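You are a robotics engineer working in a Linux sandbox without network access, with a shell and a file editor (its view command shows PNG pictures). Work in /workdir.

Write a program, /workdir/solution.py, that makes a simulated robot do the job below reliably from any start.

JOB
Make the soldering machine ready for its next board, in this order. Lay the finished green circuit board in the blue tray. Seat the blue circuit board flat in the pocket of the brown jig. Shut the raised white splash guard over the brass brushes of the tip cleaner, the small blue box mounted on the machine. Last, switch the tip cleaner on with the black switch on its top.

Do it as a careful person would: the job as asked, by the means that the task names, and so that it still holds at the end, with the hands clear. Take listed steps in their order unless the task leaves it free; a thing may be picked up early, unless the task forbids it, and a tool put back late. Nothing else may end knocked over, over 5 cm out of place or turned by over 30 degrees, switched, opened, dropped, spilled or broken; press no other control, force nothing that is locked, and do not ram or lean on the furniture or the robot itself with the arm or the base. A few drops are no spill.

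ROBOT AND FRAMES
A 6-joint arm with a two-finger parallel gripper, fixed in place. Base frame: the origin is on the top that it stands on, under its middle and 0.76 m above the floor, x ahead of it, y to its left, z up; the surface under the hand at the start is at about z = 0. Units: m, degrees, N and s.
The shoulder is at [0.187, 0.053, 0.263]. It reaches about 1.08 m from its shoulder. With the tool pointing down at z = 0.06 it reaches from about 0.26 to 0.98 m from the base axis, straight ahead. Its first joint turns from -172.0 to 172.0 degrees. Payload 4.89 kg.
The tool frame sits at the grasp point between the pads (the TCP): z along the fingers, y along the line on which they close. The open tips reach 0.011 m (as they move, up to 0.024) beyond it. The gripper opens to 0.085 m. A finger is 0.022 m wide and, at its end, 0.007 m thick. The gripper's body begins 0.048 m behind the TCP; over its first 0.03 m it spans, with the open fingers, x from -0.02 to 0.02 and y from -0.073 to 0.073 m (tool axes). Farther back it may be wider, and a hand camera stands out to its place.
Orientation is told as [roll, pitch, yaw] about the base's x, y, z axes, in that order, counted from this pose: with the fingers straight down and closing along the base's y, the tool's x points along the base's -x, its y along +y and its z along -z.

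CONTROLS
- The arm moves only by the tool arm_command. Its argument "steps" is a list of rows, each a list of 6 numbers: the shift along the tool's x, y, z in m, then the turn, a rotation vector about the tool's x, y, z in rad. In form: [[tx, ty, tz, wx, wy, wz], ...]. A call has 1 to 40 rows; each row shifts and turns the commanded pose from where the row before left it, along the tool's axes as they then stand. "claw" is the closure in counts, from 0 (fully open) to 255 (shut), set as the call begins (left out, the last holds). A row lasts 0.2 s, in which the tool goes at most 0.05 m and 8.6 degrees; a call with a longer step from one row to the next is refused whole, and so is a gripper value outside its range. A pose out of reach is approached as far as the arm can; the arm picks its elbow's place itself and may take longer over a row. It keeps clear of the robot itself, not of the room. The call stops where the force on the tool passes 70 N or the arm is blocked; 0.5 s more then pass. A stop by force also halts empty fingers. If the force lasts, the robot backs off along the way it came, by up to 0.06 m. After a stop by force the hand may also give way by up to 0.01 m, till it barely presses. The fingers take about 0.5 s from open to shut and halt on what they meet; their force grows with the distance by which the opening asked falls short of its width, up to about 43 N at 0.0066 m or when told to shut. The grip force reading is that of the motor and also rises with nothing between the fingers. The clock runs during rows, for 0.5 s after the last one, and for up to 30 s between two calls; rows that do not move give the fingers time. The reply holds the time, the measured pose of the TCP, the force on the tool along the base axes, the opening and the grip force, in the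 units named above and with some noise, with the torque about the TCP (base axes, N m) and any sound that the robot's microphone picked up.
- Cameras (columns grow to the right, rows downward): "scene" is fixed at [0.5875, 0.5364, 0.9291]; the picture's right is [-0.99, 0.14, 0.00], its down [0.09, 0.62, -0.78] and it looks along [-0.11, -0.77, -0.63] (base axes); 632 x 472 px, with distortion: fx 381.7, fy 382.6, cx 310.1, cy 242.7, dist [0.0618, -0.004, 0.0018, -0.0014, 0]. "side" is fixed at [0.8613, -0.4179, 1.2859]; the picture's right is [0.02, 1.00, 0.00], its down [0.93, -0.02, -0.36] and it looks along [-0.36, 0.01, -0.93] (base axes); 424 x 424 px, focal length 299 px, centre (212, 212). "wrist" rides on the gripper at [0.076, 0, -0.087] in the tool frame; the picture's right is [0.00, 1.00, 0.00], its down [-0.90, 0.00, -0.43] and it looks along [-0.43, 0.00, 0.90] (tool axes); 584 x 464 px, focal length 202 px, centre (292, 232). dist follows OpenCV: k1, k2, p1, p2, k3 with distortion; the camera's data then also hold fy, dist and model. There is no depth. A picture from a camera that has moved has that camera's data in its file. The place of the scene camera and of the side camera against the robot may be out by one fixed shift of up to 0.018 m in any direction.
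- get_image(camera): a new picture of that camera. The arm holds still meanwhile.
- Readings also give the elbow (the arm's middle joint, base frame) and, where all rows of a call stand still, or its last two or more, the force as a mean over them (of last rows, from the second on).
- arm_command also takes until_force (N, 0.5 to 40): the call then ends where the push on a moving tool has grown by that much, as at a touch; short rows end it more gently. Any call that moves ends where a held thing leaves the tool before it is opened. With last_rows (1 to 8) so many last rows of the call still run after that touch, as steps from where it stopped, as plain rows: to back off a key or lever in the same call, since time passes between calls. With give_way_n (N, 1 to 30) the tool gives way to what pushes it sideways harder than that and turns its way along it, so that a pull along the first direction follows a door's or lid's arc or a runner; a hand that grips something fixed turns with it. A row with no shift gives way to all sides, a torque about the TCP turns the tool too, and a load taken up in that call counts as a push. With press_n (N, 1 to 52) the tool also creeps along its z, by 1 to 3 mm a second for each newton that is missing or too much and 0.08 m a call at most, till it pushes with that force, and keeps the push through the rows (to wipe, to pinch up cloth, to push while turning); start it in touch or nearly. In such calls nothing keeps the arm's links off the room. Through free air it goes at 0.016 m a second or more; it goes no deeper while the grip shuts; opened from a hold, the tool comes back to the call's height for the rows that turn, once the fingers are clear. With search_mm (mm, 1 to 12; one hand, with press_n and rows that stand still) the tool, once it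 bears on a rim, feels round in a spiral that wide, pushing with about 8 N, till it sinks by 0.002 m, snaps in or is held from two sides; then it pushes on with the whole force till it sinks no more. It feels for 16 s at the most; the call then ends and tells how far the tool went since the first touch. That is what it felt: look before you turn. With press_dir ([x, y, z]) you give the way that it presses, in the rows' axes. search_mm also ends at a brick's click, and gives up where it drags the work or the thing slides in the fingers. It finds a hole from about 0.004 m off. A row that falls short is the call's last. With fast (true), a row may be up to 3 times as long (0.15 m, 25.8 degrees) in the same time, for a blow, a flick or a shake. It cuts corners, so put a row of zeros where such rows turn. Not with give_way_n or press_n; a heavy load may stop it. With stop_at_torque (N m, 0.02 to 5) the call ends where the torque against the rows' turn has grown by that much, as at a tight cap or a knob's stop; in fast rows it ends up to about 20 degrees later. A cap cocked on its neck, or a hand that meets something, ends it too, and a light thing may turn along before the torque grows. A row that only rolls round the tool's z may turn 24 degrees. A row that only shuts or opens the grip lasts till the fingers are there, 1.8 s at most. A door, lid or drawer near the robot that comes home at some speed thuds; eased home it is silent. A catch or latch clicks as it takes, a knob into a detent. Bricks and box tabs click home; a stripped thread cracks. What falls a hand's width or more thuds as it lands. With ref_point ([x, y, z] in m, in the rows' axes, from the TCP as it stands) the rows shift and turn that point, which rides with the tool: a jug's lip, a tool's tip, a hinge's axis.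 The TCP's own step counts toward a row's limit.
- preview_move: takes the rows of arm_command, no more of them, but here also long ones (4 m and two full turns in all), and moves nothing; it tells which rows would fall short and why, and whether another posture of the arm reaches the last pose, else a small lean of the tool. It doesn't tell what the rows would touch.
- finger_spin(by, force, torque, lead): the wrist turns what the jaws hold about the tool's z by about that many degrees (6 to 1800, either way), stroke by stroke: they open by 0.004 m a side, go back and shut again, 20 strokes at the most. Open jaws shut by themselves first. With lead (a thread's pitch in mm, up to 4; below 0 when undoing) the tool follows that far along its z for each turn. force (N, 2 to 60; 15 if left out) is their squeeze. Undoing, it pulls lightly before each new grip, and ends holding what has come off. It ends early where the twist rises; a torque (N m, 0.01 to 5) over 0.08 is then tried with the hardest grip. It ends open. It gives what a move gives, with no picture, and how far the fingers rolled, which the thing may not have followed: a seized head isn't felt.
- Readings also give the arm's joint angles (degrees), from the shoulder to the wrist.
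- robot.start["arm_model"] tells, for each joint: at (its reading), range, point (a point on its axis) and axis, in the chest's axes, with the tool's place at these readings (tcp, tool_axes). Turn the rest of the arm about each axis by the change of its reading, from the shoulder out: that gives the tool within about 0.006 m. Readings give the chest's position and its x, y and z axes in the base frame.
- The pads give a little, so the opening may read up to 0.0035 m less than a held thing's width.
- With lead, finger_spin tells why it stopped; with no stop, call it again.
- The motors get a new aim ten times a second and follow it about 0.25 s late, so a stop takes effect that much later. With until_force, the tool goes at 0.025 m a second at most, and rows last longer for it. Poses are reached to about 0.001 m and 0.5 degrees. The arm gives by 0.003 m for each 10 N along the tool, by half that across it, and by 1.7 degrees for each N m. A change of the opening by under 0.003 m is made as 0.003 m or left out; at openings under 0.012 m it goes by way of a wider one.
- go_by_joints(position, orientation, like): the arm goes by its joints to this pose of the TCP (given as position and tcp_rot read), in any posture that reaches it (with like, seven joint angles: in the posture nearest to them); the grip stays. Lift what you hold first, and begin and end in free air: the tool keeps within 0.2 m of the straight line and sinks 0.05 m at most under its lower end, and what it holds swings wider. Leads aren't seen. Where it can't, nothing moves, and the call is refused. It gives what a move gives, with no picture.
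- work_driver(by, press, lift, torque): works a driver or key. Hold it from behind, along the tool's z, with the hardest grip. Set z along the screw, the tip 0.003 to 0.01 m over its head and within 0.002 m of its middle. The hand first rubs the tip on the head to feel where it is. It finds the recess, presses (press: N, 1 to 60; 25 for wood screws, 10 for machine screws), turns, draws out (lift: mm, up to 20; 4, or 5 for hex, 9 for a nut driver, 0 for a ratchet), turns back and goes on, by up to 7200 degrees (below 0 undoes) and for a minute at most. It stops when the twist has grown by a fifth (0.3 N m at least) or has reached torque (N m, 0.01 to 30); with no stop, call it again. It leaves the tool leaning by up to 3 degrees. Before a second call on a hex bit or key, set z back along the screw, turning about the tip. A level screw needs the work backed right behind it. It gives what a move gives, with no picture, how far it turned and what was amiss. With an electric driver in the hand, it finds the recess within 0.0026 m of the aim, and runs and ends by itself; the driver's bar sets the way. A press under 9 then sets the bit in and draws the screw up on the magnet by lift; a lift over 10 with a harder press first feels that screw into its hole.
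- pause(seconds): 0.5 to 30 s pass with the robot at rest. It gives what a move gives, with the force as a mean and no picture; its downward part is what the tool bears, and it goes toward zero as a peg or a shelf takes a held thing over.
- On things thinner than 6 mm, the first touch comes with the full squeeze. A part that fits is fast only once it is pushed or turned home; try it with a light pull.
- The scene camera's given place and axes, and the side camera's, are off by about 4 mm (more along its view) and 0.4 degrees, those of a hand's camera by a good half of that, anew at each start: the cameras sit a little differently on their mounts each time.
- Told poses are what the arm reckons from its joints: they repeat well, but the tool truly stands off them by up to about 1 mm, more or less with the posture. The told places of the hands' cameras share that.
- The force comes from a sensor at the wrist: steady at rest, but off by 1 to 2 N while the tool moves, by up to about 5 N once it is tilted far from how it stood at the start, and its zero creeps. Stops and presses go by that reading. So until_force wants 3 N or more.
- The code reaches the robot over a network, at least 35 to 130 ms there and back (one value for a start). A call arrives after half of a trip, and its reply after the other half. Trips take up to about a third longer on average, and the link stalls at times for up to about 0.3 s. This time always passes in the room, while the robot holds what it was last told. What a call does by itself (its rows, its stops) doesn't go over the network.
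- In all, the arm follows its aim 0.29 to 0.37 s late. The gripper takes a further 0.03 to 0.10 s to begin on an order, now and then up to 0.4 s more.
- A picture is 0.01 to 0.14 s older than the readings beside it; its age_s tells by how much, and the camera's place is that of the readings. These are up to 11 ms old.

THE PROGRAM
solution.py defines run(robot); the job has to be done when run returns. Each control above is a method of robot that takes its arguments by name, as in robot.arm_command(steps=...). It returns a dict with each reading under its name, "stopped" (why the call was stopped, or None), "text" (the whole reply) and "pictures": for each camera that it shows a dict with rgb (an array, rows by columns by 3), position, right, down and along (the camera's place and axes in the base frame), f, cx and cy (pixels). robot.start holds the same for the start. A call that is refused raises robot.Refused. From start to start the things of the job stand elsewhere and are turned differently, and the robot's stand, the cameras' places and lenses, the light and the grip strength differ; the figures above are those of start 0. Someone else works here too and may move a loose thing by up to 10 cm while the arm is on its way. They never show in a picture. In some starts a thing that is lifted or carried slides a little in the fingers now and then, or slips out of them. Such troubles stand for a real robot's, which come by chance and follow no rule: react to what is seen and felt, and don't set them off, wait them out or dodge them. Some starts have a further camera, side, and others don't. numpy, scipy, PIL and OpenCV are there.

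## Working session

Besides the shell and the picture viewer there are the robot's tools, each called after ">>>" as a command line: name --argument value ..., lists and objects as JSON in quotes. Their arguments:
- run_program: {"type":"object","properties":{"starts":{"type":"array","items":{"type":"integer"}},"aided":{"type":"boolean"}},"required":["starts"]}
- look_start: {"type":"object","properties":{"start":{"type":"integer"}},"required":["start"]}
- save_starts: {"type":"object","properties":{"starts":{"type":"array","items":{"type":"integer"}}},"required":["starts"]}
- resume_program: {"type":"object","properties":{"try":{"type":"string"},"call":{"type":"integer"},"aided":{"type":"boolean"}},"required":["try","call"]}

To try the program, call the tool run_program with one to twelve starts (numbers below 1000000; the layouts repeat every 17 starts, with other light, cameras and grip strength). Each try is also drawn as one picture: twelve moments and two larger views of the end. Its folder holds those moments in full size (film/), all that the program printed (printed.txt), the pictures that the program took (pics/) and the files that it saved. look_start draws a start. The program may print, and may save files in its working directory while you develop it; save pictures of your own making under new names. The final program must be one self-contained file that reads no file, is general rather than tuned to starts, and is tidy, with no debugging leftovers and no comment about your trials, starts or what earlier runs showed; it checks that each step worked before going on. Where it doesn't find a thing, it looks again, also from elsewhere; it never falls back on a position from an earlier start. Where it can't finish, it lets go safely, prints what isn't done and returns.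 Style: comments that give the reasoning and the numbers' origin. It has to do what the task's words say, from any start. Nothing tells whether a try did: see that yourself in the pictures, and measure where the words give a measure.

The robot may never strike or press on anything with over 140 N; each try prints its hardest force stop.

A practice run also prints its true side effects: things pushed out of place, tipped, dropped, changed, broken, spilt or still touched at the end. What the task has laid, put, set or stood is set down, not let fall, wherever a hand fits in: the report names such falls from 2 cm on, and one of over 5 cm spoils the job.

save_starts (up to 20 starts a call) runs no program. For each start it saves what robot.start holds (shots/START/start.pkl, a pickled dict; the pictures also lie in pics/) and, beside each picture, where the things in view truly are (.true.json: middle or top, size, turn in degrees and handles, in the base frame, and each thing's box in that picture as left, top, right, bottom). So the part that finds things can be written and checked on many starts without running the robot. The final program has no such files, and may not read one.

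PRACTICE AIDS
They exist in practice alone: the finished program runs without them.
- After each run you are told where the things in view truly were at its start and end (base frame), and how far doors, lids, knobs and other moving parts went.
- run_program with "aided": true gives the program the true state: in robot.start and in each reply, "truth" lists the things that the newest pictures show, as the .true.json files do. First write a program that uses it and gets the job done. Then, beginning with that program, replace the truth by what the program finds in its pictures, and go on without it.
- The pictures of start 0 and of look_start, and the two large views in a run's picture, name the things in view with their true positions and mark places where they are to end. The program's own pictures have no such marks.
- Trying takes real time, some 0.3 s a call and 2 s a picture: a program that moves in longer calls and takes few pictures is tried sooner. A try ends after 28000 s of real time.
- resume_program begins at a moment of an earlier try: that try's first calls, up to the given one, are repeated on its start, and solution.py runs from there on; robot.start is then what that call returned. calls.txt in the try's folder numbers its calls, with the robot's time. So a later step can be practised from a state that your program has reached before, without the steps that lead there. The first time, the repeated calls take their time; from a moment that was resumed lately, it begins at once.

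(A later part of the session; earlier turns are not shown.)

>>> run_program --starts '[0,1]' --aided true

```text
start 0: the program ran to its end; ended at 158 s after 110 calls; force stops 0; side effects: none; picture: runs/010_start0/film.png
truly, at the start (base frame, m): circuit board middle [0.475, -0.456, 0.186], turned -94.0 degrees; blue board tray top [0.3, -0.178, 0.003], turned -180.0 degrees; circuit board middle [0.719, 0.035, 0.006], turned 75.0 degrees; jig pocket top [0.465, -0.612, 0.2], turned -180.0 degrees; splash guard middle [0.564, -0.829, 0.295], turned to 90.0 degrees (shut 0.0, open 105.0); tip cleaner switch middle [0.645, -0.812, 0.254], turned to -12.0 degrees (shut -12.0, open 12.0)
truly, at the end (base frame, m): circuit board middle [0.396, -0.178, 0.009], turned 180.0 degrees; blue board tray top [0.304, -0.178, 0.003], turned -180.0 degrees; circuit board middle [0.465, -0.612, 0.206], turned -1.0 degrees; jig pocket top [0.465, -0.612, 0.2], turned 180.0 degrees; splash guard middle [0.564, -0.793, 0.253], turned to -0.0 degrees (shut 0.0, open 105.0); tip cleaner switch middle [0.645, -0.812, 0.254], turned to -11.9 degrees (shut -12.0, open 12.0); left brass roller brush middle [0.598, -0.784, 0.233], turned to 0.0 degrees (shut 0.0, open 360.0); right brass roller brush middle [0.574, -0.784, 0.233], turned to 0.0 degrees (shut 0.0, open 360.0); dross tray middle [0.579, -0.784, 0.202], turned -180.0 degrees; board jig middle [0.465, -0.612, 0.196], turned 180.0 degrees; soldering iron middle [0.629, -0.574, 0.145], turned 180.0 degrees; sliding table middle [0.4, -0.553, 0.169], slid to 0.0 (shut 0.0, open 0.38); station cord middle [0.769, -0.652, 0.086]; soldering station middle [0.812, -0.517, 0.169], turned 180.0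 degrees; cleaner signal lead middle [0.736, -0.853, 0.097]; cleaner motor lead middle [0.747, -0.87, 0.102]
truly, parts that move: splash guard turns from 0 (shut) to 105 (open) degrees: 90 at the start, -0 to 90 on the way, -0 at the end; tip cleaner switch turns from -12 (shut) to 12 (open) degrees: -12 at the start, -12 to -3.6 on the way, -11.9 at the end; sliding table slides from 0 (shut) to 380 (open) mm: 0 at the start, 0 to 0 on the way, 0 at the end; right brass roller brush turns from 0 (shut) to 360 (open) degrees: 0 at the start, 0 to 0 on the way, 0 at the end; left brass roller brush turns from 0 (shut) to 360 (open) degrees: 0 at the start, 0 to 0 on the way, 0 at the end; soldering station switch turns from -12 (shut) to 12 (open) degrees: -12 at the start, -12 to -12 on the way, -12 at the end; red emergency stop slides from 0 (shut) to 6 (open) mm: 0 at the start, 0 to 0 on the way, 0 at the end; green cycle button slides from 0 (shut) to 3 (open) mm: -0 at the start, -0 to -0 on the way, -0 at the end
Done: measure the machine.
Done: lay the green board in the blue tray.
Done: seat the blue board in the jig.
Done: shut the splash guard.
Done: switch the tip cleaner on.

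start 1: the program ran to its end; ended at 187 s after 124 calls; force stops 0; side effects: board was dropped, not set down; picture: runs/010_start1/film.png
truly, at the start (base frame, m): circuit board middle [0.619, -0.023, 0.186], turned -163.0 degrees; blue board tray top [0.334, 0.09, 0.003], turned -135.0 degrees; circuit board middle [0.517, 0.525, 0.006], turned -69.0 degrees; jig pocket top [0.761, -0.104, 0.2], turned -135.0 degrees; splash guard middle [0.985, -0.187, 0.295], turned to 90.0 degrees (shut 0.0, open 105.0); tip cleaner switch middle [1.031, -0.118, 0.254], turned to -12.0 degrees (shut -12.0, open 12.0)
truly, at the end (base frame, m): circuit board middle [0.399, 0.155, 0.009], turned -135.0 degrees; blue board tray top [0.334, 0.09, 0.003], turned -135.0 degrees; circuit board middle [0.739, 0.266, 0.006], turned -44.0 degrees; jig pocket top [0.761, -0.104, 0.2], turned -135.0 degrees; splash guard middle [0.985, -0.187, 0.295], turned to 90.0 degrees (shut 0.0, open 105.0); tip cleaner switch middle [1.031, -0.118, 0.254], turned to -12.0 degrees (shut -12.0, open 12.0); soldering station switch middle [0.814, 0.265, 0.204], turned to -12.0 degrees (shut -12.0, open 12.0); plus key middle [0.886, 0.335, 0.202], slid to -0.0 (shut 0.0, open 0.002); minus key middle [0.886, 0.335, 0.172], slid to -0.0 (shut 0.0, open 0.002); sleep key middle [0.886, 0.335, 0.142], slid to -0.0 (shut 0.0, open 0.002); soldering station middle [0.94, 0.209, 0.169], turned -135.0 degrees; feed controller switch middle [0.811, 0.261, 0.04], turned to 12.0 degrees (shut -12.0, open 12.0); load button middle [0.828, 0.278, 0.04], slid to -0.0 (shut 0.0, open 0.003); feed length dial middle [0.874, 0.33, 0.064], turned to 0.0 degrees (shut -60.0, open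 60.0); feed button middle [0.844, 0.294, 0.04], slid to -0.0 (shut 0.0, open 0.003); feed controller middle [0.934, 0.215, 0.056], turned -135.0 degrees
truly, parts that move: splash guard turns from 0 (shut) to 105 (open) degrees: 90 at the start, 90 to 90 on the way, 90 at the end; tip cleaner switch turns from -12 (shut) to 12 (open) degrees: -12 at the start, -12 to -12 on the way, -12 at the end; sliding table slides from 0 (shut) to 380 (open) mm: 0 at the start, 0 to 0 on the way, 0 at the end; right brass roller brush turns from 0 (shut) to 360 (open) degrees: 0 at the start, 0 to 0 on the way, 0 at the end; left brass roller brush turns from 0 (shut) to 360 (open) degrees: 0 at the start, 0 to 0 on the way, 0 at the end; blue in button slides from 0 (shut) to 3 (open) mm: -0 at the start, -0 to -0 on the way, -0 at the end; green cycle button slides from 0 (shut) to 3 (open) mm: -0 at the start, -0 to -0 on the way, -0 at the end; white out button slides from 0 (shut) to 3 (open) mm: -0 at the start, -0 to -0 on the way, -0 at the end
Done: measure the machine.
Done: lay the green board in the blue tray.
Stopped: the blue board is not seated. Not done: seat the blue board in the jig; shut the splash guard; switch the tip cleaner on.
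```

```bash
cd /workdir && ls runs | tail -5 && ls runs/010_start0 && cat runs/010_start0/log.txt | head -150
```

```text
009_start3
009_start5
009_start6
010_start0
010_start1
calls.txt
film
film.png
log.txt
p001.pkl
p002.pkl
p003.pkl
p004.pkl
p005.pkl
p006.pkl
p007.pkl
p008.pkl
p009.pkl
p010.pkl
p011.pkl
p012.pkl
p013.pkl
p014.pkl
p015.pkl
p016.pkl
p017.pkl
p018.pkl
p019.pkl
p020.pkl
p021.pkl
p022.pkl
p023.pkl
p024.pkl
p025.pkl
p026.pkl
p027.pkl
p028.pkl
p029.pkl
p030.pkl
p031.pkl
p032.pkl
p033.pkl
p034.pkl
p035.pkl
p036.pkl
p037.pkl
p038.pkl
p039.pkl
p040.pkl
p041.pkl
pics
printed.txt
solution.py
  pic 1 scene t=0.0
  pic 2 wrist t=0.0
  pic 3 side t=0.0
   move [ 0.4899 -0.5793  0.4393] [0.0, 0.0, 32.7] err [-0.3 -0.2 -0.7] [0.  0.  0.3]  [0.4, 0.1, 0.0] 0.0852 []
  pic 4 wrist t=3.2
  spot jig 0.91 [ 0.468 -0.609  0.212]
    fit [ 0.4675 -0.608   0.2133] -0.0 0.96
   move [ 0.4816 -0.5826  0.3718] [0.0, 0.0, 61.1] err [-0.5 -0.8 -0.2] [ 0.   0.  -0.2]  [0.2, -0.3, 0.5] 0.0852 []
  pic 5 wrist t=5.1
   move [ 0.4948 -0.6197  0.2919] [0.0, 0.3, -22.3] err [-0.4 -0.3 -0.1] [ 0.   0.3 -0.1]  [0.5, 0.0, 0.9] 0.0852 []
  pic 6 wrist t=8.3
   move [ 0.4598 -0.6364  0.292 ] [0.0, 0.1, -105.7] err [0.5 0.4 0. ] [ 0.   0.1 -0.1]  [0.3, -0.1, -0.1] 0.0852 []
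  pic 7 wrist t=11.6
   move [ 0.4385 -0.6034  0.2919] [0.1, 0.3, 170.9] err [ 0.6 -0.2 -0.1] [-0.1  0.3 -0. ]  [0.5, -0.3, -0.2] 0.0852 []
  pic 8 wrist t=14.8
  survey [ 0.466  -0.6101  0.212 ] 0.21 0.93 [-3.6 -2.3 -4.1 -2.2  6.8  1.2 13.2]
  pic 9 scene t=14.8
  pic 10 wrist t=14.8
  pic 11 side t=14.8
   move [ 0.3189 -0.2545  0.3196] [0.1, 0.1, -127.5] err [ 0.7  0.4 -0.4] [-0.1  0.1 -0. ]  [0.2, -0.5, 0.2] 0.0852 []
  pic 12 wrist t=18.5
  spot blue tray 0.95 [ 0.3   -0.178  0.012]
    fit [ 0.2996 -0.1781  0.0112] 0.2 0.92
  pic 13 scene t=18.5
  pic 14 wrist t=18.5
  pic 15 side t=18.5
   move [ 0.4295 -0.4855  0.4206] [-0.1, 0.2, -138.4] err [ 0.2 -0.7  0.1] [ 0.1  0.2 -0.1]  [0.4, 0.3, 0.1] 0.0852 []
  pic 16 wrist t=21.4
  spot green board 0.85 [ 0.475 -0.455  0.19 ]
    fit [ 0.475  -0.4561  0.1865] 86.7 0.88
   grip 8 0.0852 0.0 []
   move [ 0.4745 -0.4561  0.2904] [0.1, 0.1, -3.4] err [-0.5  0.   0.4] [-0.1  0.1  0.1]  [0.5, -0.2, 0.1] 0.0852 []
   move [ 0.4745 -0.4562  0.2659] [-0.2, 0.2, -3.5] err [-0.5 -0.1  0.4] [0.2 0.2 0.2]  [0.3, -0.4, 0.3] 0.0852 []
  pic 17 wrist t=28.5
  board 0.84 0.96 [ 0.4771 -0.4548  0.1876] (array([ 0.4763, -0.4546,  0.1909]), array([ 0.09,  0.17, 86.39]))
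   move [ 0.476  -0.4548  0.2592] [-0.3, 0.2, -3.5] err [-0.3 -0.2 -0.6] [ 0.3  0.2 -0.1]  [0.6, 0.2, -0.1] 0.0852 []
   move [ 0.4768 -0.4548  0.2132] [0.3, -0.3, -3.5] err [ 0.5 -0.2 -0.6] [-0.3 -0.3 -0.1]  [0.0, 0.2, -0.1] 0.0852 []
  pic 18 wrist t=32.3
  board 0.77 0.99 [ 0.4767 -0.4545  0.1895] (array([ 0.4762, -0.4545,  0.1907]), array([ 0.25, -0.37, 86.52]))
   move [ 0.4769 -0.4549  0.1995] [-0.1, 0.2, -3.5] err [ 0.6 -0.3 -0.3] [ 0.1  0.2 -0.1]  [0.7, -0.1, 0.4] 0.0852 []
   grip 255 0.072 42.3 []
   move [ 0.4766 -0.4549  0.2399] [-0.2, 0.1, -3.5] err [-0.  -0.1  0.2] [ 0.2 -0.  -0. ]  [0.8, 0.1, -0.7] 0.072 []
   move [ 0.4767 -0.4545  0.2901] [-0.2, 0.1, -3.5] err [0.1 0.3 0.1] [ 0.1 -0.  -0. ]  [0.0, -0.1, 0.0] 0.072 []
   move [ 0.3903 -0.1785  0.2899] [-0.3, -0.1, -89.9] err [ 0.2 -0.1 -0.1] [ 0.  -0.2  0.2]  [0.1, -0.4, -0.2] 0.072 []
   move [ 0.3895 -0.1781  0.1031] [-0.2, -0.1, -89.9] err [-0.6  0.3  0.3] [-0.1 -0.2  0.2]  [0.4, -0.1, -0.2] 0.072 []
  pic 19 wrist t=44.4
  board 0.68 0.76 [ 0.3902 -0.1747  0.0934] None
  held [3.4 0.7 9.7] [ -0.1  -0.2 -90. ]
  tray [ 0.3034 -0.1763  0.012 ] 0.13 0.79 0.091
   move [ 0.3937 -0.1799  0.0376] [-0.2, 0.0, -89.9] err [-0.  -0.4  0.4] [0.  0.1 0. ]  [-0.1, -0.2, -0.6] 0.072 []
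   move [ 0.3938 -0.1793  0.0227] [-0.2, 0.0, -89.9] err [0.1 0.4 9.3] [0.  0.1 0. ] stopped in row 13: the force on the tool changed by as much  [0.9, -0.3, 1.0] 0.072 []
  tray touch True -0.0005
   grip 20 0.0784 0.0 []
   move [ 0.3936 -0.179   0.0347] [-0.2, 0.0, -89.9] err [-0.2  0.3  0. ] [0. 0. 0.]  [0.2, 0.0, -0.1] 0.0784 []
   move [ 0.3936 -0.1791  0.0853] [-0.2, -0.1, -89.9] err [-0.1  0.   0.6] [-0.  -0.1  0. ]  [0.1, 0.1, -0.3] 0.0852 []
  pic 20 wrist t=56.0
  board 0.84 0.94 [ 0.3973 -0.176   0.014 ] (array([ 0.3973, -0.1762,  0.0137]), array([ 0.35, -0.65,  0.01]))
  pic 21 scene t=56.0
  pic 22 wrist t=56.0
  pic 23 side t=56.0
   move [ 0.3939 -0.1796  0.29  ] [-0.1, -0.1, -89.9] err [ 0.2 -0.5  0. ] [-0.1 -0.   0. ]  [0.0, -0.3, -0.2] 0.0852 []
   move [ 0.7177 -0.0031  0.3198] [-0.2, 0.1, -86.0] err [-0.2 -0.2 -0.2] [ 0.2  0.1 -0.3]  [-0.1, -0.1, -0.5] 0.0852 []
  pic 24 wrist t=62.2
  spot blue board 0.87 [0.721 0.036 0.01 ]
    fit [0.7206 0.0352 0.0063] 75.6 0.82
   grip 8 0.0824 0.0 []
   move [0.7202 0.0355 0.2904] [0.0, 0.2, -14.4] err [-0.4  0.3  0.4] [-0.   0.2  0. ]  [0.1, -0.4, 0.2] 0.0824 []
   move [0.7202 0.0356 0.0854] [0.1, 0.3, -14.5] err [-0.4  0.4  0.1] [-0.1  0.3  0.1]  [0.5, 0.0, 0.5] 0.0824 []
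  pic 25 wrist t=68.5
  board 0.83 0.92 [0.7199 0.0376 0.0105] (array([0.7204, 0.0372, 0.0107]), array([ 4.000e-02, -1.100e-01,  7.531e+01]))
   move [0.7208 0.0377 0.0796] [0.1, -0.3, -14.5] err [ 0.4  0.5 -0.1] [-0.1 -0.3 -0.2]  [0.4, 0.3, 0.6] 0.0824 []
   move [0.7208 0.0377 0.0342] [0.1, -0.2, -14.5] err [0.4 0.5 0.5] [-0.1 -0.2 -0.2]  [0.0, 0.1, 0.1] 0.0824 []
  pic 26 wrist t=73.3
  board 0.82 0.93 [0.7195 0.0374 0.0103] (array([0.7199, 0.0372, 0.0106]), array([ 0.34,  0.1 , 75.29]))
   move [0.721  0.0385 0.0195] [0.1, -0.2, -14.5] err [ 0.6  1.3 -0.2] [-0.1 -0.2 -0.2]  [0.4, 0.6, 0.1] 0.0824 []
   grip 255 0.072 43.1 []
   move [0.721  0.0382 0.0598] [0.0, 0.0, -14.6] err [0.3 0.4 0.2] [ 0.1  0.1 -0. ]  [0.6, -0.4, -1.1] 0.072 []
   move [0.7205 0.0386 0.2901] [0.0, 0.0, -14.5] err [-0.4  0.6  0.1] [ 0.   0.  -0.1]  [0.4, -0.2, -0.9] 0.072 []
   move [ 0.4667 -0.6086  0.2907] [-0.1, 0.0, -89.8] err [-0.8  2.2  0.7] [0.1 0.  0.1]  [0.7, 0.0, -0.3] 0.072 []
   move [ 0.4661 -0.6111  0.2729] [-0.1, 0.0, -89.8] err [-1.4 -0.3  0.7] [0.1 0.  0.1]  [0.6, 0.0, 0.0] 0.072 []
  pic 27 wrist t=88.9
  board 0.81 0.92 [ 0.4667 -0.6083  0.262 ] (array([ 0.4668, -0.6079,  0.2633]), array([ 0.29, -0.06,  0.52]))
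  held [3.1 0.7 9.7] [  0.   -0.1 -90.3]
  jig [ 0.4659 -0.6105  0.2122] 0.09 0.85
  rel [ 0.93  2.59 50.96] 0.41 overhang 1.74 False
   move [ 0.4641 -0.6136  0.2376] [-0.1, -0.1, -90.3] err [-1.1  0.1 -0.3] [ 0.  -0.1  0.1]  [0.4, 0.4, 0.1] 0.072 []
   move [ 0.4639 -0.6132  0.2278] [0.0, 0.0, -90.3] err [-1.3  0.5 10.9] [-0.1  0.   0.1] stopped in row 10: the force on the tool changed by as much  [0.3, 0.1, 0.6] 0.072 []
  pic 28 wrist t=93.1
  board 0.8 0.95 [ 0.4647 -0.6099  0.2179] (array([ 0.4646, -0.61  ,  0.2184]), array([ 0.2 , -0.1 ,  0.02]))
  held [3.1 0.7 9.5] [ -0.   -0.  -90.3]
  jig [ 0.466  -0.6101  0.2118] 0.23 0.91
  rel [-1.31  0.05  6.53] -0.23 overhang 0.28 True
   move [ 0.4639 -0.6134  0.2398] [-0.1, -0.1, -90.3] err [ 0.  -0.2  0. ] [ 0.1 -0.1  0. ]  [0.6, -0.2, -1.0] 0.072 []
   move [ 0.4656 -0.6136  0.2376] [-0.1, 0.0, -90.3] err [ 0.4 -0.4  0.3] [0.1 0.  0.2]  [0.4, 0.0, -0.6] 0.072 []
   move [ 0.4657 -0.6132  0.2279] [0.0, 0.0, -90.3] err [ 0.5  0.  11.6] [ 0.  -0.   0.2] stopped in row 9: the force on the tool changed by as much a [0.3, -0.1, 0.8] 0.072 []
  pic 29 wrist t=97.6
  board 0.81 0.96 [ 0.4661 -0.61    0.2175] (array([ 0.4662, -0.61  ,  0.2182]), array([ 0.21, -0.1 ,  0.01]))
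  held [3.1 0.5 9.8] [ -0.   -0.  -90.3]
  jig [ 0.4659 -0.6101  0.2116] 0.21 0.95
  rel [ 0.34 -0.02  6.5 ] -0.22 overhang -0.69 True
   grip 20 0.0784 0.0 []
   move [ 0.4656 -0.6136  0.2398] [0.0, 0.0, -89.8] err [-0.1 -0.4 -0.1] [ 0.   0.  -0.5]  [0.6, 0.0, -0.4] 0.0784 []
   move [ 0.4655 -0.6132  0.2903] [0.0, -0.1, -89.8] err [-0.1  0.2  0.5] [-0.  -0.1 -0.2]  [0.6, 0.0, -0.4] 0.0852 []
  pic 30 wrist t=102.2
  seated? [[36.7, 43.4, -1.0], [-35.3, 44.0, -1.4], [-36.1, -44.0, -1.3], [35.9, -44.6, -1.0]]
   move [ 0.4655 -0.6129  0.3995] [0.0, -0.1, -89.8] err [-0.1  0.4 -0.5] [-0.  -0.  -0.1]  [0.0, 0.2, -0.3] 0.0852 []
   move [ 0.612  -0.7034  0.4123] [-21.1, 31.5, 90.5] err [-0.2 -0.7 -0.1] [-0.2 -0.1 -0.2]  [-0.8, 0.0, 1.7] 0.0852 []
  pic 31 wrist t=110.0
  cleaner 0.91 0.66 [ 186.8 -171.4   39.6] 0.51 [ -5.  -27.    2.5]
   grip 255 0.0 34.6 []
   move [ 0.5547 -0.7661  0.4006] [-21.8, 31.5, 89.6] err [-0.8 -0.5 -0.2] [0.2 0.1 0.3]  [-0.2, -0.5, 1.9] 0.0 []
   move [ 0.5546 -0.8505  0.3952] [-21.7, 31.5, 89.7] err [-0.8  0.1 -0.6] [0.2 0.  0.2]  [-0.7, -0.5, 1.9] 0.0 []
   move [ 0.556  -0.8506  0.353 ] [-21.2, 31.5, 89.9] err [ 0.6 -0.   0.2] [-0.2 -0.   0. ]  [-0.5, -0.2, 2.2] 0.0 []
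   move [ 0.5555 -0.755   0.2952] [-21.2, 31.5, 89.9] err [-0.   0.  -0.1] [-0.2 -0.   0. ]  [-0.9, -0.1, 2.2] 0.0 ['heard: thud']
   move [ 0.5558 -0.7549  0.2835] [-21.2, 31.5, 89.9] err [ 0.3  0.1 10.3] [-0.1 -0.   0. ] stopped in row 11: the force on the tool changed by as much  [-0.5, -0.3, 3.9] 0.0 []
   move [ 0.5548 -0.7549  0.3335] [-21.2, 31.5, 89.9] err [-1.  0.  0.] [0. 0. 0.]  [-1.0, -0.5, 1.4] 0.0 []
   move [ 0.6124 -0.7011  0.4118] [-21.3, 31.5, 89.9] err [-0.9 -0.1 -0.2] [-0.1 -0.   0. ]  [-0.7, -0.4, 1.6] 0.0 []
  pic 32 wrist t=131.1
  guard True 0.0027 1.0
   move [ 0.6398 -0.803   0.3107] [-21.3, 31.4, 89.9] err [-0.2  0.3 -0.8] [-0.1 -0.1  0.1]  [-0.3, -0.5, 1.8] 0.0 []
   move [ 0.6403 -0.8034  0.2907] [-21.4, 31.5, 89.9] err [ 0.3 -0.1  0.2] [-0. -0.  0.]  [-1.0, -0.2, 2.4] 0.0 []
   move [ 0.6407 -0.8033  0.2827] [-21.6, 31.9, 89.8] err [0.6 0.1 7.1] [ 0.1  0.4 -0. ] stopped in row 11: the force on the tool changed by as much  [-0.1, -1.1, 4.0] 0.0 []
   move [ 0.6406 -0.8035  0.322 ] [-21.5, 31.8, 89.8] err [-0.1 -0.2 -0.7] [-0.1 -0.1  0. ]  [-0.8, 0.3, 1.5] 0.0 []
   move [ 0.6129 -0.7015  0.4115] [-21.7, 31.6, 90.1] err [-0.4 -0.5 -0.5] [ 0.4 -0.  -0.2]  [-0.7, -0.1, 1.4] 0.0 []
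  pic 33 wrist t=140.1
  pic 34 wrist t=140.1
  pic 35 wrist t=140.1
  brushes [4.28 5.4 ]
   move [ 0.6421 -0.8055  0.3106] [-21.7, 31.4, 90.1] err [ 0.1 -0.2 -0.9] [ 0.4 -0.2 -0.1]  [-0.7, -0.1, 2.5] 0.0 []
   move [ 0.642  -0.8053  0.2905] [-21.3, 31.4, 89.9] err [0. 0. 0.] [-0.1 -0.1  0.1]  [-0.4, -0.2, 2.2] 0.0 []
   move [ 0.6417 -0.8052  0.2816] [-21.6, 31.7, 89.8] err [-0.3  0.1  6.1] [0.2 0.2 0. ]  [-0.5, -0.4, 10.7] 0.0 []
   move [ 0.6427 -0.8054  0.3145] [-21.3, 31.3, 90.0] err [ 1.  -0.2 -7.1] [-0.2 -0.4 -0. ]  [-0.6, -0.3, 1.4] 0.0 []
   move [ 0.6128 -0.7003  0.4128] [-21.6, 31.7, 89.8] err [-0.5  0.7  0.8] [0.1 0.2 0. ]  [-0.8, 0.0, 1.6] 0.0 []
  pic 36 wrist t=149.0
  pic 37 wrist t=149.0
  pic 38 wrist t=149.0
  brushes [2.94 4.03]
   move [ 0.6377 -0.8026  0.3122] [-21.5, 31.6, 89.8] err [-0.3 -0.3  0.7] [0.  0.1 0.1]  [-0.7, -0.4, 1.8] 0.0 []
   move [ 0.6376 -0.8024  0.2901] [-21.6, 31.7, 89.8] err [-0.4 -0.1 -0.4] [0.1 0.2 0. ]  [-0.8, -0.6, 2.3] 0.0 []
   move [ 0.6375 -0.802   0.2812] [-21.6, 31.7, 89.8] err [-0.3  0.4  5.9] [0.1 0.1 0. ]  [-2.0, 2.3, 10.3] 0.0 []
   move [ 0.6383 -0.8023  0.3155] [-21.3, 31.4, 89.9] err [ 0.8 -0.3 -5.7] [-0.2 -0.3  0. ]  [-0.8, -1.1, 1.9] 0.0 ['heard: click']
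   move [ 0.6131 -0.7012  0.4113] [-21.4, 31.5, 89.9] err [-0.2 -0.2 -0.7] [-0. -0.  0.]  [-0.7, -0.4, 1.8] 0.0 []
  pic 39 wrist t=157.8
  pic 40 wrist t=157.8
  pic 41 wrist t=157.8
  brushes [3.19 0.93]
```

```bash
cd /workdir && cat src/a_head.py src/b_things.py src/c_vision.py
```

```text
"""Make the soldering machine ready for its next board.

The fixed cameras tell roughly where things are. The wrist camera then measures
each thing just before it is handled, by fitting its outline to the picture, and
checks the result afterwards. Heights that matter are felt with the fingertips.

A pose is a pair (position, rotation matrix) in the base frame; lengths are in
metres, angles in radians. The machine's own axes are X to its side, toward the
tip cleaner, and Y toward its front.
"""
from collections import namedtuple

import cv2
import numpy as np
from scipy.optimize import least_squares
from scipy.spatial.transform import Rotation

UP = np.array([0.0, 0.0, 1.0])
DOWN = np.diag([-1.0, 1.0, -1.0])  # the tool's axes at roll = pitch = yaw = 0
DEG = np.pi / 180


class Trouble(Exception):
    """A step that cannot be finished."""


# ---------------------------------------------------------------- geometry

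def turn(vector):
    return Rotation.from_rotvec(vector).as_matrix()


def turn_of(matrix):
    return Rotation.from_matrix(matrix).as_rotvec()


def wrap(angle, period=2 * np.pi):
    return (angle + period / 2) % period - period / 2


def heading(axes):
    return np.arctan2(axes[1, 0], axes[0, 0])


def slant(axes):
    """How far a thing's z axis is from upright."""
    return np.arccos(np.clip(axes[2, 2], -1, 1))


def to_base(pose, points):
    return pose[0] + np.asarray(points, float) @ pose[1].T


def to_own(pose, points):
    return (np.asarray(points, float) - pose[0]) @ pose[1]


def ramp(value, low, high):
    return np.clip((value - low) / (high - low), 0, 1)


def rectangle(x, y):
    """Corners, anticlockwise from above, for these half sizes."""
    return np.array([(x, y, 0), (-x, y, 0), (-x, -y, 0), (x, -y, 0)], float)


# ---------------------------------------------------------------- the things
# Sizes and heights are those of the equipment, measured in wrist pictures.

def jig_walls():
    """The jig's top: four L-shaped walls round a 74.4 x 90.2 mm pocket."""
    wall = np.array([(0.0472, 0.0567, 0), (0.0113, 0.0567, 0), (0.0113, 0.0451, 0),
                     (0.0372, 0.0451, 0), (0.0372, 0.0074, 0), (0.0472, 0.0074, 0)])
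    return [(wall * (x, y, 1))[::x * y] for x in (1, -1) for y in (1, -1)]


# Colours are told by a = log(R/G) and b = log(B/G), with grey at (0, 0). Each
# ramp lies in the gap between the thing's colour and that of its surroundings.
def greenness(a, b):
    return ramp(-(a + b) / 2, 0.20, 0.34)  # the board has 0.35 to 0.8, the bench mat 0.13


def blueness(a, b):
    # Paint has 0.3 to 0.8; the second term drops the robot's paler, greener caps.
    return ramp(b - a / 2, 0.12, 0.30) * ramp(b + 0.5 * a, 0.0, 0.08)


def brownness(a, b):
    # The jig has a = 0.1 to 0.3 and b near 0; red things lie higher in a, brass lower in b.
    return ramp(a, 0.04, 0.12) * ramp(a, 0.65, 0.45) * ramp(abs(b + 0.2 * a), 0.20, 0.10)


# half: half sizes of the top; faces: its polygons; height: where it is expected;
# tint: the mix of R, G and B in which it stands out from what lies round it.
Thing = namedtuple("Thing", "name half faces height colour tint")
BOARD_HALF = (0.036, 0.044)
RINGS = rectangle(0.0315, 0.0395)
GREEN = Thing("green board", BOARD_HALF, [rectangle(*BOARD_HALF)], 0.1905, greenness, (-0.6, 1, -0.4))
BLUE = Thing("blue board", BOARD_HALF, [rectangle(*BOARD_HALF)], 0.0105, blueness, (-0.5, -0.5, 1))
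TRAY = Thing("blue tray", (0.140, 0.056), [rectangle(0.140, 0.056)], 0.012, blueness, (-0.5, -0.5, 1))
JIG = Thing("jig", (0.0472, 0.0567), jig_walls(), 0.212, brownness, (1, -1, 0))
CLEANER = Thing("tip cleaner", (0.0394, 0.0474), [rectangle(0.0394, 0.0474)], 0.252, blueness, (-0.5, -0.5, 1))

SWITCH = Thing("switch", (0.0085, 0.006), [], 0.2545, lambda a, b: 1 - blueness(a, b), None)
BOARD_HEIGHT = 0.0105  # of its top face over its feet
REST_HEIGHTS = np.arange(0.03, 0.26, 0.02)  # where else a fallen board's top may be

# In the tray's axes: three compartments between low ribs, on a floor 3 mm thick.
COMPARTMENTS = (0.0, 0.091, -0.091)
TRAY_FLOOR = 0.003
# In the jig's axes: the pocket's play round a board, the seated board's top, the cleaner.
POCKET_PLAY = np.array([0.0012, 0.0011])
SEATED = -0.0015
CLEANER_FROM_JIG = np.array([0.186, -0.173, 0.040])
# In the cleaner's axes: the switch, and the guard's hinge under its 88 mm long arm.
SWITCH_PLACE = np.array([-0.0055, -0.028, 0.0])
HINGE = np.array([-0.089, -0.047, 0.004])

# What the hand must stay clear of, as boxes (low corner, high corner).
MACHINE_BOXES = [  # in the jig's axes
    ((-0.048, -0.057, -0.04), (0.048, 0.057, 0.0)),  # the jig
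    ((-0.37, -0.60, -0.30), (0.24, 0.255, -0.087)),  # the body, with its buttons
    ((0.27, -0.03, -0.30), (0.42, 0.24, 0.015)),  # the soldering station
    ((0.08, -0.23, -0.30), (0.23, -0.12, 0.135)),  # the cleaner with its raised guard
]
STAND_BOX = ((-0.20, -0.21, -0.10), (0.16, 0.14, 0.12))  # the robot's own foot, base frame


# ---------------------------------------------------------------- pictures

def log_ratios(rgb):
    logs = np.log(rgb + 8)  # the 8 keeps the grain of dark pixels from looking like colour
    return logs[..., [0, 2]] - logs[..., 1:2]


def colour_cast(picture):
    """The log ratios of grey, from the bright and dull pixels (walls, machine, floor)."""
    rgb = picture["rgb"].astype(np.float32)
    ratios, light = log_ratios(rgb), rgb.mean(2)
    grey = (light > np.percentile(light, 60)) & (rgb.max(2) < 247) & (abs(ratios).max(2) < 0.3)
    return np.median(ratios[grey], 0) if grey.any() else np.zeros(2, np.float32)


class View:
    """A picture with its camera."""

    def __init__(self, picture, cast, mount=None):
        self.picture = picture
        self.rgb = cv2.GaussianBlur(picture["rgb"].astype(np.float32), (0, 0), 0.7)
        self.ratios = log_ratios(self.rgb) - cast
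        self.place = np.array(picture["position"], float)
        self.axes = turn(turn_of(np.array([picture[k] for k in ("right", "down", "along")], float).T))
        self.mount = np.zeros(7) if mount is None else mount
        self.clear = np.zeros(self.rgb.shape[:2], np.float32)
        self.clear[3:-3, 3:-3] = 1

    def hide(self, points):
        """Mark what lies behind the body with these corners, and a margin, as blocked."""
        polygon = [cv2.convexHull(np.round(self.project(points)).astype(np.int32))]
        cv2.fillPoly(self.clear, polygon, 0)
        cv2.polylines(self.clear, polygon, True, 0, 5)

    def project(self, points, mount=None):
        """Pixels of base points. mount: the camera's shift (3), turn (3) and zoom against its data."""
        mount = self.mount if mount is None else mount
        seen = ((points - self.place) @ self.axes - mount[:3]) @ turn(mount[3:6])
        depth = np.maximum(seen[..., 2], 1e-3)
        x, y = np.clip(seen[..., 0] / depth, -2, 2), np.clip(seen[..., 1] / depth, -2, 2)
        k1, k2, p1, p2, k3 = self.picture.get("dist", [0] * 5)
        r = x * x + y * y
        gain = 1 + r * (k1 + r * (k2 + r * k3))
        x, y = x * gain + 2 * p1 * x * y + p2 * (r + 2 * x * x), y * gain + 2 * p2 * x * y + p1 * (r + 2 * y * y)
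        f = np.array([self.picture["f"], self.picture.get("fy", self.picture["f"])]) * (1 + mount[6])
        return np.stack([x, y], -1) * f + (self.picture["cx"] - 0.5, self.picture["cy"] - 0.5)

    @staticmethod
    def sample(image, pixels):
        grid = pixels.reshape(len(pixels), -1, 2).astype(np.float32)
        values = cv2.remap(image, grid, None, cv2.INTER_LINEAR)
        return values.reshape(pixels.shape[:-1] + image.shape[2:])

    def coloured(self, thing):
        return thing.colour(self.ratios[..., 0], self.ratios[..., 1]).astype(np.float32) * self.clear


def search(view, thing, middle, reach, cell, height, count=1):
    """The best places for the thing's top at this height, as (score, pose).

    The picture is redrawn as a map of that plane. A place scores by how much of the
    thing's rectangle has its colour, less the same for a band round it: 1 at best.
    """
    band = 0.016
    span = int((np.hypot(*thing.half) + 1.5 * band) / cell)
    u, v = np.meshgrid(*[np.arange(-span, span + 1) * cell] * 2)
    steps = np.arange(-int(reach / cell) - span, int(reach / cell) + span + 1) * cell
    x, y = np.meshgrid(middle[0] + steps, middle[1] + steps)
    plane = np.dstack([x, y, np.full_like(x, height)])
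    colour = view.sample(view.coloured(thing), view.project(plane))
    plane = plane[span:-span, span:-span]
    yaws = np.arange(0, np.pi, max(2 * cell / np.hypot(*thing.half), 3 * DEG))
    scores = []
    for yaw in yaws:
        c, s = np.cos(yaw), np.sin(yaw)
        out = np.maximum(abs(c * u + s * v) - thing.half[0], abs(c * v - s * u) - thing.half[1])
        inner = ramp(out, cell / 2, -cell / 2)
        outer = ramp(out, band + cell, band) - inner
        kernel = inner / inner.sum() - outer / outer.sum()
        scores.append(cv2.matchTemplate(colour, kernel.astype(np.float32), cv2.TM_CCORR))
    best, which = np.max(scores, 0), np.argmax(scores, 0)
    found = []
    for _ in range(count):
        at = np.unravel_index(best.argmax(), best.shape)
        found.append((best[at], (plane[at], turn(yaws[which[at]] * UP))))
        best = np.where(np.linalg.norm(plane - plane[at], axis=2) < 2 * min(thing.half), -1, best)
    return found


def edge_points(view, thing, pose, reach, by_tint):
    """Look across the thing's outline, every 3 pixels, for the picture's edge.

    Gives the outline's points (own frame), the edge pixels, the outward normals and
    whether an edge was found within reach pixels; hidden points are left out.
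    """
    points, ahead = [], []
    for face in thing.faces:
        for start, end in zip(face, np.roll(face, -1, 0)):
            length = np.linalg.norm(np.diff(view.project(to_base(pose, [start, end])), axis=0))
            if length > 6:  # the last 2.5 pixels at a corner are blurred by the next side
                share = np.linspace(2.5 / length, 1 - 2.5 / length, int(length / 3))[:, None]
                points.append(start + share * (end - start))
                ahead.append(points[-1] + 0.01 * (end - start))
    if not points:
        return np.zeros((0, 3)), np.zeros((0, 2)), np.zeros((0, 2)), np.zeros(0, bool)
    points = np.vstack(points)
    pixels = view.project(to_base(pose, points))
    along = view.project(to_base(pose, np.vstack(ahead))) - pixels
    along /= np.linalg.norm(along, axis=1, keepdims=True) + 1e-9
    normals = along[:, ::-1] * (-1, 1)
    steps = np.arange(-reach - 0.5, reach + 0.6, 0.25)
    lines = pixels[:, None] + steps[:, None] * normals[:, None]
    profile = sum(view.sample(view.rgb, lines + k * along[:, None]) for k in (-1, 0, 1)) / 3
    fall, steps = profile[:, :-4] - profile[:, 4:], steps[2:-2]
    strength = fall @ thing.tint if by_tint else np.linalg.norm(fall, axis=2)
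    top, peak = strength.max(1, keepdims=True), strength.argmax(1)
    weight = np.maximum(strength - 0.6 * top, 0) * (abs(steps - steps[peak, None]) < 1.6)
    offset = weight @ steps / (weight.sum(1) + 1e-9)
    found = (peak > 0) & (peak < len(steps) - 1) & (top[:, 0] > 2)  # grey levels a pixel
    shown = view.sample(view.clear, pixels) > 0.99
    return points[shown], (pixels + offset[:, None] * normals)[shown], normals[shown], found[shown]


# How far a fit may stray from its guess for the cost of one edge point: x, y, z, roll, pitch, yaw.
LEVEL = np.array([0.05, 0.05, 0.02, 1e-5, 1e-5, 1])
LEVEL_AT_HEIGHT = np.array([0.05, 0.05, 1e-6, 1e-5, 1e-5, 1])
ANY_WAY = np.array([0.05, 0.05, 0.02, 0.2, 0.2, 1])
# The same for the wrist camera's mount: a few mm, a third of a degree, 1 % of zoom.
MOUNT_PLAY = np.array([0.003] * 3 + [0.005] * 3 + [0.01])

Fit = namedtuple("Fit", "pose match mount")


def fit(views, thing, pose, play, reaches=(8, 4, 2), find_mount=False):
    """Move the outline from a guessed pose on to the edges in these views.

    The colour's edges lead it in from reaches pixels away; the sharper edges of all
    channels settle it. match is the share of the visible outline that lies on an edge.
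    """
    def unpack(x):
        return (pose[0] + x[:3], turn(x[3:6]) @ pose[1]), x[6:] if find_mount else None

    def misses(x, edges):
        moved, mount = unpack(x)
        return np.concatenate([((view.project(to_base(moved, points[found]), mount) - pixels[found])
                                * normals[found]).sum(1)
                               for view, (points, pixels, normals, found) in zip(views, edges)])

    play = np.r_[play, MOUNT_PLAY] if find_mount else play
    x = np.r_[np.zeros(6), views[0].mount][:len(play)]
    for reach, by_tint in [(r, True) for r in reaches] + [(1.5, False)] * 2:
        edges = [edge_points(view, thing, unpack(x)[0], reach, by_tint) for view in views]
        if sum(e[3].sum() for e in edges) < 20:
            return Fit(pose, 0.0, views[0].mount)
        x = play * least_squares(lambda z: np.r_[misses(z * play, edges), 0.3 * z], x / play,
                                 loss="cauchy", f_scale=max(0.3, reach / 6), max_nfev=30).x
        if find_mount:
            for view in views:
                view.mount = x[6:]
    match = (abs(misses(x, edges)) < 0.6).sum() / sum(len(e[0]) for e in edges)
    return Fit(unpack(x)[0], match, views[0].mount)


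def ring_pixels(view, pose):
    """A board's silver corner rings, near where this pose puts them: (own points, pixels)."""
    cell = 0.00015
    x, y = np.meshgrid(*[np.arange(-40, 41) * cell] * 2)
    ring = np.exp(-((np.hypot(x, y)[20:-20, 20:-20] - 0.0019) / 0.0006) ** 2).astype(np.float32)
    points, pixels = [], []
    for point in RINGS:
        patch = view.project(to_base(pose, point + np.dstack([x, y, 0 * x])))
        likeness = cv2.matchTemplate(view.sample(view.rgb, patch)[..., 0], ring, cv2.TM_CCOEFF_NORMED)
        weight = np.maximum(likeness - (likeness.max() - 0.05), 0)
        pixel = np.tensordot(weight / weight.sum(), patch[20:-20, 20:-20], 2)
        if likeness.max() > 0.45 and view.sample(view.clear, pixel[None])[0] > 0.99:
            points.append(point)
            pixels.append(pixel)
    return np.reshape(points, (-1, 3)), np.reshape(pixels, (-1, 2))


def fit_rings(view, pose, play):
    """Settle a board's pose on its rings, or None if fewer than three agree.

    Unlike the outline, the rings are not shifted by the board's rim or its shadow.
    """
    def moved(z):
        return pose[0] + z[:3] * play[:3], turn(z[3:] * play[3:]) @ pose[1]

    points, pixels = ring_pixels(view, pose)
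    if len(points) < 3:
        return None
    best = least_squares(lambda z: np.r_[(view.project(to_base(moved(z), points)) - pixels).ravel(), 0.3 * z],
                         np.zeros(6))
    return moved(best.x) if abs(best.fun[:-6]).max() < 0.6 else None
```

```bash
cd /workdir && cat src/d_arm.py; cat build.py; cat src/z_debug.py
```

```text
# ---------------------------------------------------------------- the arm

OPEN, ROUND_BOARD, OFF_BOARD, SHUT = 0, 8, 20, 255  # claw counts: 85, 83, 79 and 0 mm
SHUT_TIPS = np.array([0.011, 0.007, 0.024])  # half sizes and reach of the shut fingers' end
TRAVEL = 0.29  # TCP height that takes a held board over the jig (0.212) and the station (0.225)


def tool(yaw, lean=(0, 0, 0)):
    """The tool's axes: pointing down with this yaw, then leant by a level rotation vector."""
    return turn(lean) @ turn(yaw * UP) @ DOWN


def yaw_and_lean(axes):
    across = np.cross(-UP, axes[:, 2])
    size = np.linalg.norm(across)
    lean = across * np.arctan2(size, -axes[2, 2]) / max(size, 1e-9)
    return heading(turn(-lean) @ axes @ DOWN), lean


def hand_parts(width):
    """The corners of the fingers, their links and the body at this opening (tool frame)."""
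    tip, gap = np.interp(width, [0, 0.04, 0.072, 0.085], [0.024, 0.022, 0.015, 0.011]), width / 2
    finger = [(gap, tip), (gap + 0.008, tip), (gap + 0.016, tip - 0.03), (gap, tip - 0.04)]
    links = [(gap, tip - 0.036), (gap + 0.02, tip - 0.036), (0.075, -0.062), (0.075, -0.08), (0.006, -0.08)]
    parts = [[(x, side * y, z) for x in xs for y, z in section]
             for side in (1, -1) for xs, section in (((-0.011, 0.011), finger), ((-0.014, 0.019), links))]
    return parts + [[(x, y, z) for x in (-0.02, 0.032) for y in (-0.04, 0.04) for z in (-0.056, -0.08)]]


# The open hand with its camera and the wrist above it, for judging clearance.
HAND = np.vstack(hand_parts(0.085) + [[(x, y, z) for x in (0.05, 0.11) for y in (-0.03, 0.03) for z in (-0.06, -0.11)],
                                      [(x, y, -0.14) for x in (-0.05, 0.05) for y in (-0.05, 0.05)]])


class Arm:
    """Moves to poses in the base frame."""

    def __init__(self, robot):
        self.robot = robot
        model = robot.start["arm_model"]
        points, side = np.array(model["point"]), np.array(model["axis"][1])
        self.hub = points[0] + robot.start["chest position"]  # the shoulder's height on the first axis
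        self.upper, self.fore = (np.linalg.norm(np.cross(points[b] - points[a], side)) for a, b in ((1, 3), (3, 4)))
        self.offset = (points[5] - points[0]) @ side
        self.link = np.linalg.norm(np.cross(points[6] - points[5], model["axis"][6]))
        self.hand = (model["tcp"] - points[5]) @ model["axis"][6]
        self.read(robot.start)
        self.aim = self.pose

    def read(self, reply):
        self.reply, self.width = reply, reply["grip_width"]
        self.pose = (np.array(reply["position"], float),
                     Rotation.from_euler("xyz", reply["tcp_rot"], degrees=True).as_matrix() @ DOWN)

    def posture(self, pose):
        """The first joint, the elbow's bend and the last joint at this pose."""
        place, axes = pose
        wrist = place - self.hand * axes[:, 2] - self.hub
        first = np.arctan2(wrist[1], wrist[0]) - np.arcsin(min(1, self.offset / np.hypot(*wrist[:2])))
        side = np.array([-np.sin(first), np.cos(first), 0])
        inward = np.cross(side, axes[:, 2])
        span = np.linalg.norm(wrist + self.link * inward / np.linalg.norm(inward) - self.offset * side)
        bend = (span ** 2 - self.upper ** 2 - self.fore ** 2) / (2 * self.upper * self.fore)
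        return first, np.arccos(np.clip(bend, -1, 1)), np.arctan2(side @ axes[:, 0], side @ axes[:, 1])

    def reaches(self, pose):
        """Whether the joints keep a margin to their limits (elbow 2 to 164, the others 170 and 175)."""
        first, bend, last = self.posture(pose)
        return abs(first) < 160 * DEG and 18 * DEG < bend < 158 * DEG and abs(last) < 168 * DEG

    def follow(self, poses, step=0.045, **options):
        """Go through the poses in rows of at most step; tells whether the call was stopped."""
        place, axes = self.aim
        rows = []
        for next_place, next_axes in poses:
            shift, twist = next_place - place, turn_of(axes.T @ next_axes)
            count = int(max(np.linalg.norm(shift) / step, np.linalg.norm(twist) / (8 * DEG))) + 1
            rows += [(np.r_[shift @ axes @ turn(twist * i / count), twist] / count).tolist() for i in range(count)]
            place, axes = next_place, next_axes
        held = self.width
        for i in range(0, len(rows), 40):
            self.read(self.robot.arm_command(steps=rows[i:i + 40], **options))
            if self.reply["stopped"] or self.width < held - 0.02:
                break
        # Rows add to the robot's own aim, which isn't told. It lies within about 1 mm
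        # of the reading, so the reckoned aim is drawn half-way to that after each move.
        LOG('   move', np.round(self.pose[0], 4), self.reply['tcp_rot'], 'err', np.round((self.pose[0]-place)*1e3, 1), np.round(turn_of(axes.T @ self.pose[1])/DEG, 1), (self.reply['stopped'] or '')[:60], self.reply['ft_force'], self.width, [l for l in self.reply['text'].split('\n') if 'heard' in l])
        miss = np.linalg.norm(self.pose[0] - place)
        share = 0.0 if self.reply["stopped"] or miss > 0.005 else 0.5
        self.aim = (self.pose[0] + share * (place - self.pose[0]),
                    self.pose[1] @ turn(share * turn_of(self.pose[1].T @ axes)))
        if miss > 0.015 and not self.reply["stopped"] and self.width > held - 0.02:
            raise Trouble("the arm falls short of its aim")
        return bool(self.reply["stopped"])

    def go(self, pose, step=0.045, **options):
        return self.follow([pose], step, **options)

    def rise(self, by, step=0.02, **options):
        return self.go((self.aim[0] + by * UP, self.aim[1]), step, **options)

    def touch_down(self, depth, force):
        """Sink at 7 mm/s, so that the stop's lag adds little force; tells whether it touched."""
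        return self.rise(-depth, 0.0015, until_force=force)

    def arc_to(self, pose):
        """Poses on an arc round the first axis, turning the way that the last joint allows."""
        (yaw, lean), (end_yaw, end_lean) = yaw_and_lean(self.aim[1]), yaw_and_lean(pose[1])
        first, _, last = np.subtract(self.posture(pose), self.posture(self.aim))
        end_yaw = yaw + first - last + wrap(end_yaw - yaw - (first - last))
        start, end = (np.r_[np.hypot(*arm[:2]), np.arctan2(arm[1], arm[0]), arm[2], y, l]
                      for arm, y, l in ((self.aim[0] - self.hub, yaw, lean), (pose[0] - self.hub, end_yaw, end_lean)))
        change = end - start
        length = np.linalg.norm(change[:3] * (1, max(start[0], end[0]), 1))
        count = int(max(length / 0.04, np.linalg.norm(change[3:]) / (7 * DEG))) + 1
        return [(self.hub + (r * np.cos(a), r * np.sin(a), z), tool(y, l))
                for r, a, z, y, *l in np.linspace(start, end, count + 1)[1:]]

    def grip(self, claw):
        self.read(self.robot.arm_command(steps=[[0.0] * 6] * 3, claw=claw))
        LOG('   grip', claw, self.width, self.reply['grasp_force'], [l for l in self.reply['text'].split('\n') if 'heard' in l])

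import sys,re
src=''.join(open(f'/workdir/src/{n}.py').read() for n in ('a_head','b_things','c_vision','d_arm','e_job'))
if 'final' in sys.argv:
    src=''.join(l for l in src.splitlines(True) if not re.match(r'\s*(LOG|SAVE)\(',l))
else:
    src+=open('/workdir/src/z_debug.py').read()
    for a in sys.argv[1:]: src+=open(f'/workdir/src/{a}.py').read()
open('/workdir/solution.py','w').write(src); compile(src,'s','exec')

import pickle
_LOG = []
def LOG(*a):
    _LOG.append(' '.join(str(x) for x in a))
    open('log.txt', 'w').write('\n'.join(_LOG) + '\n')
_N = [0]
def SAVE(picture, camera, job):
    _N[0] += 1
    pickle.dump(dict(pictures={camera: picture}, pose=job.arm.pose, width=job.arm.width, mount=job.mount, cast=job.casts[camera], held=job.held, jig=job.jig), open(f'p{_N[0]:03d}.pkl', 'wb'))
    LOG(f'  pic {_N[0]} {camera} t={job.arm.reply["t"]}')
```

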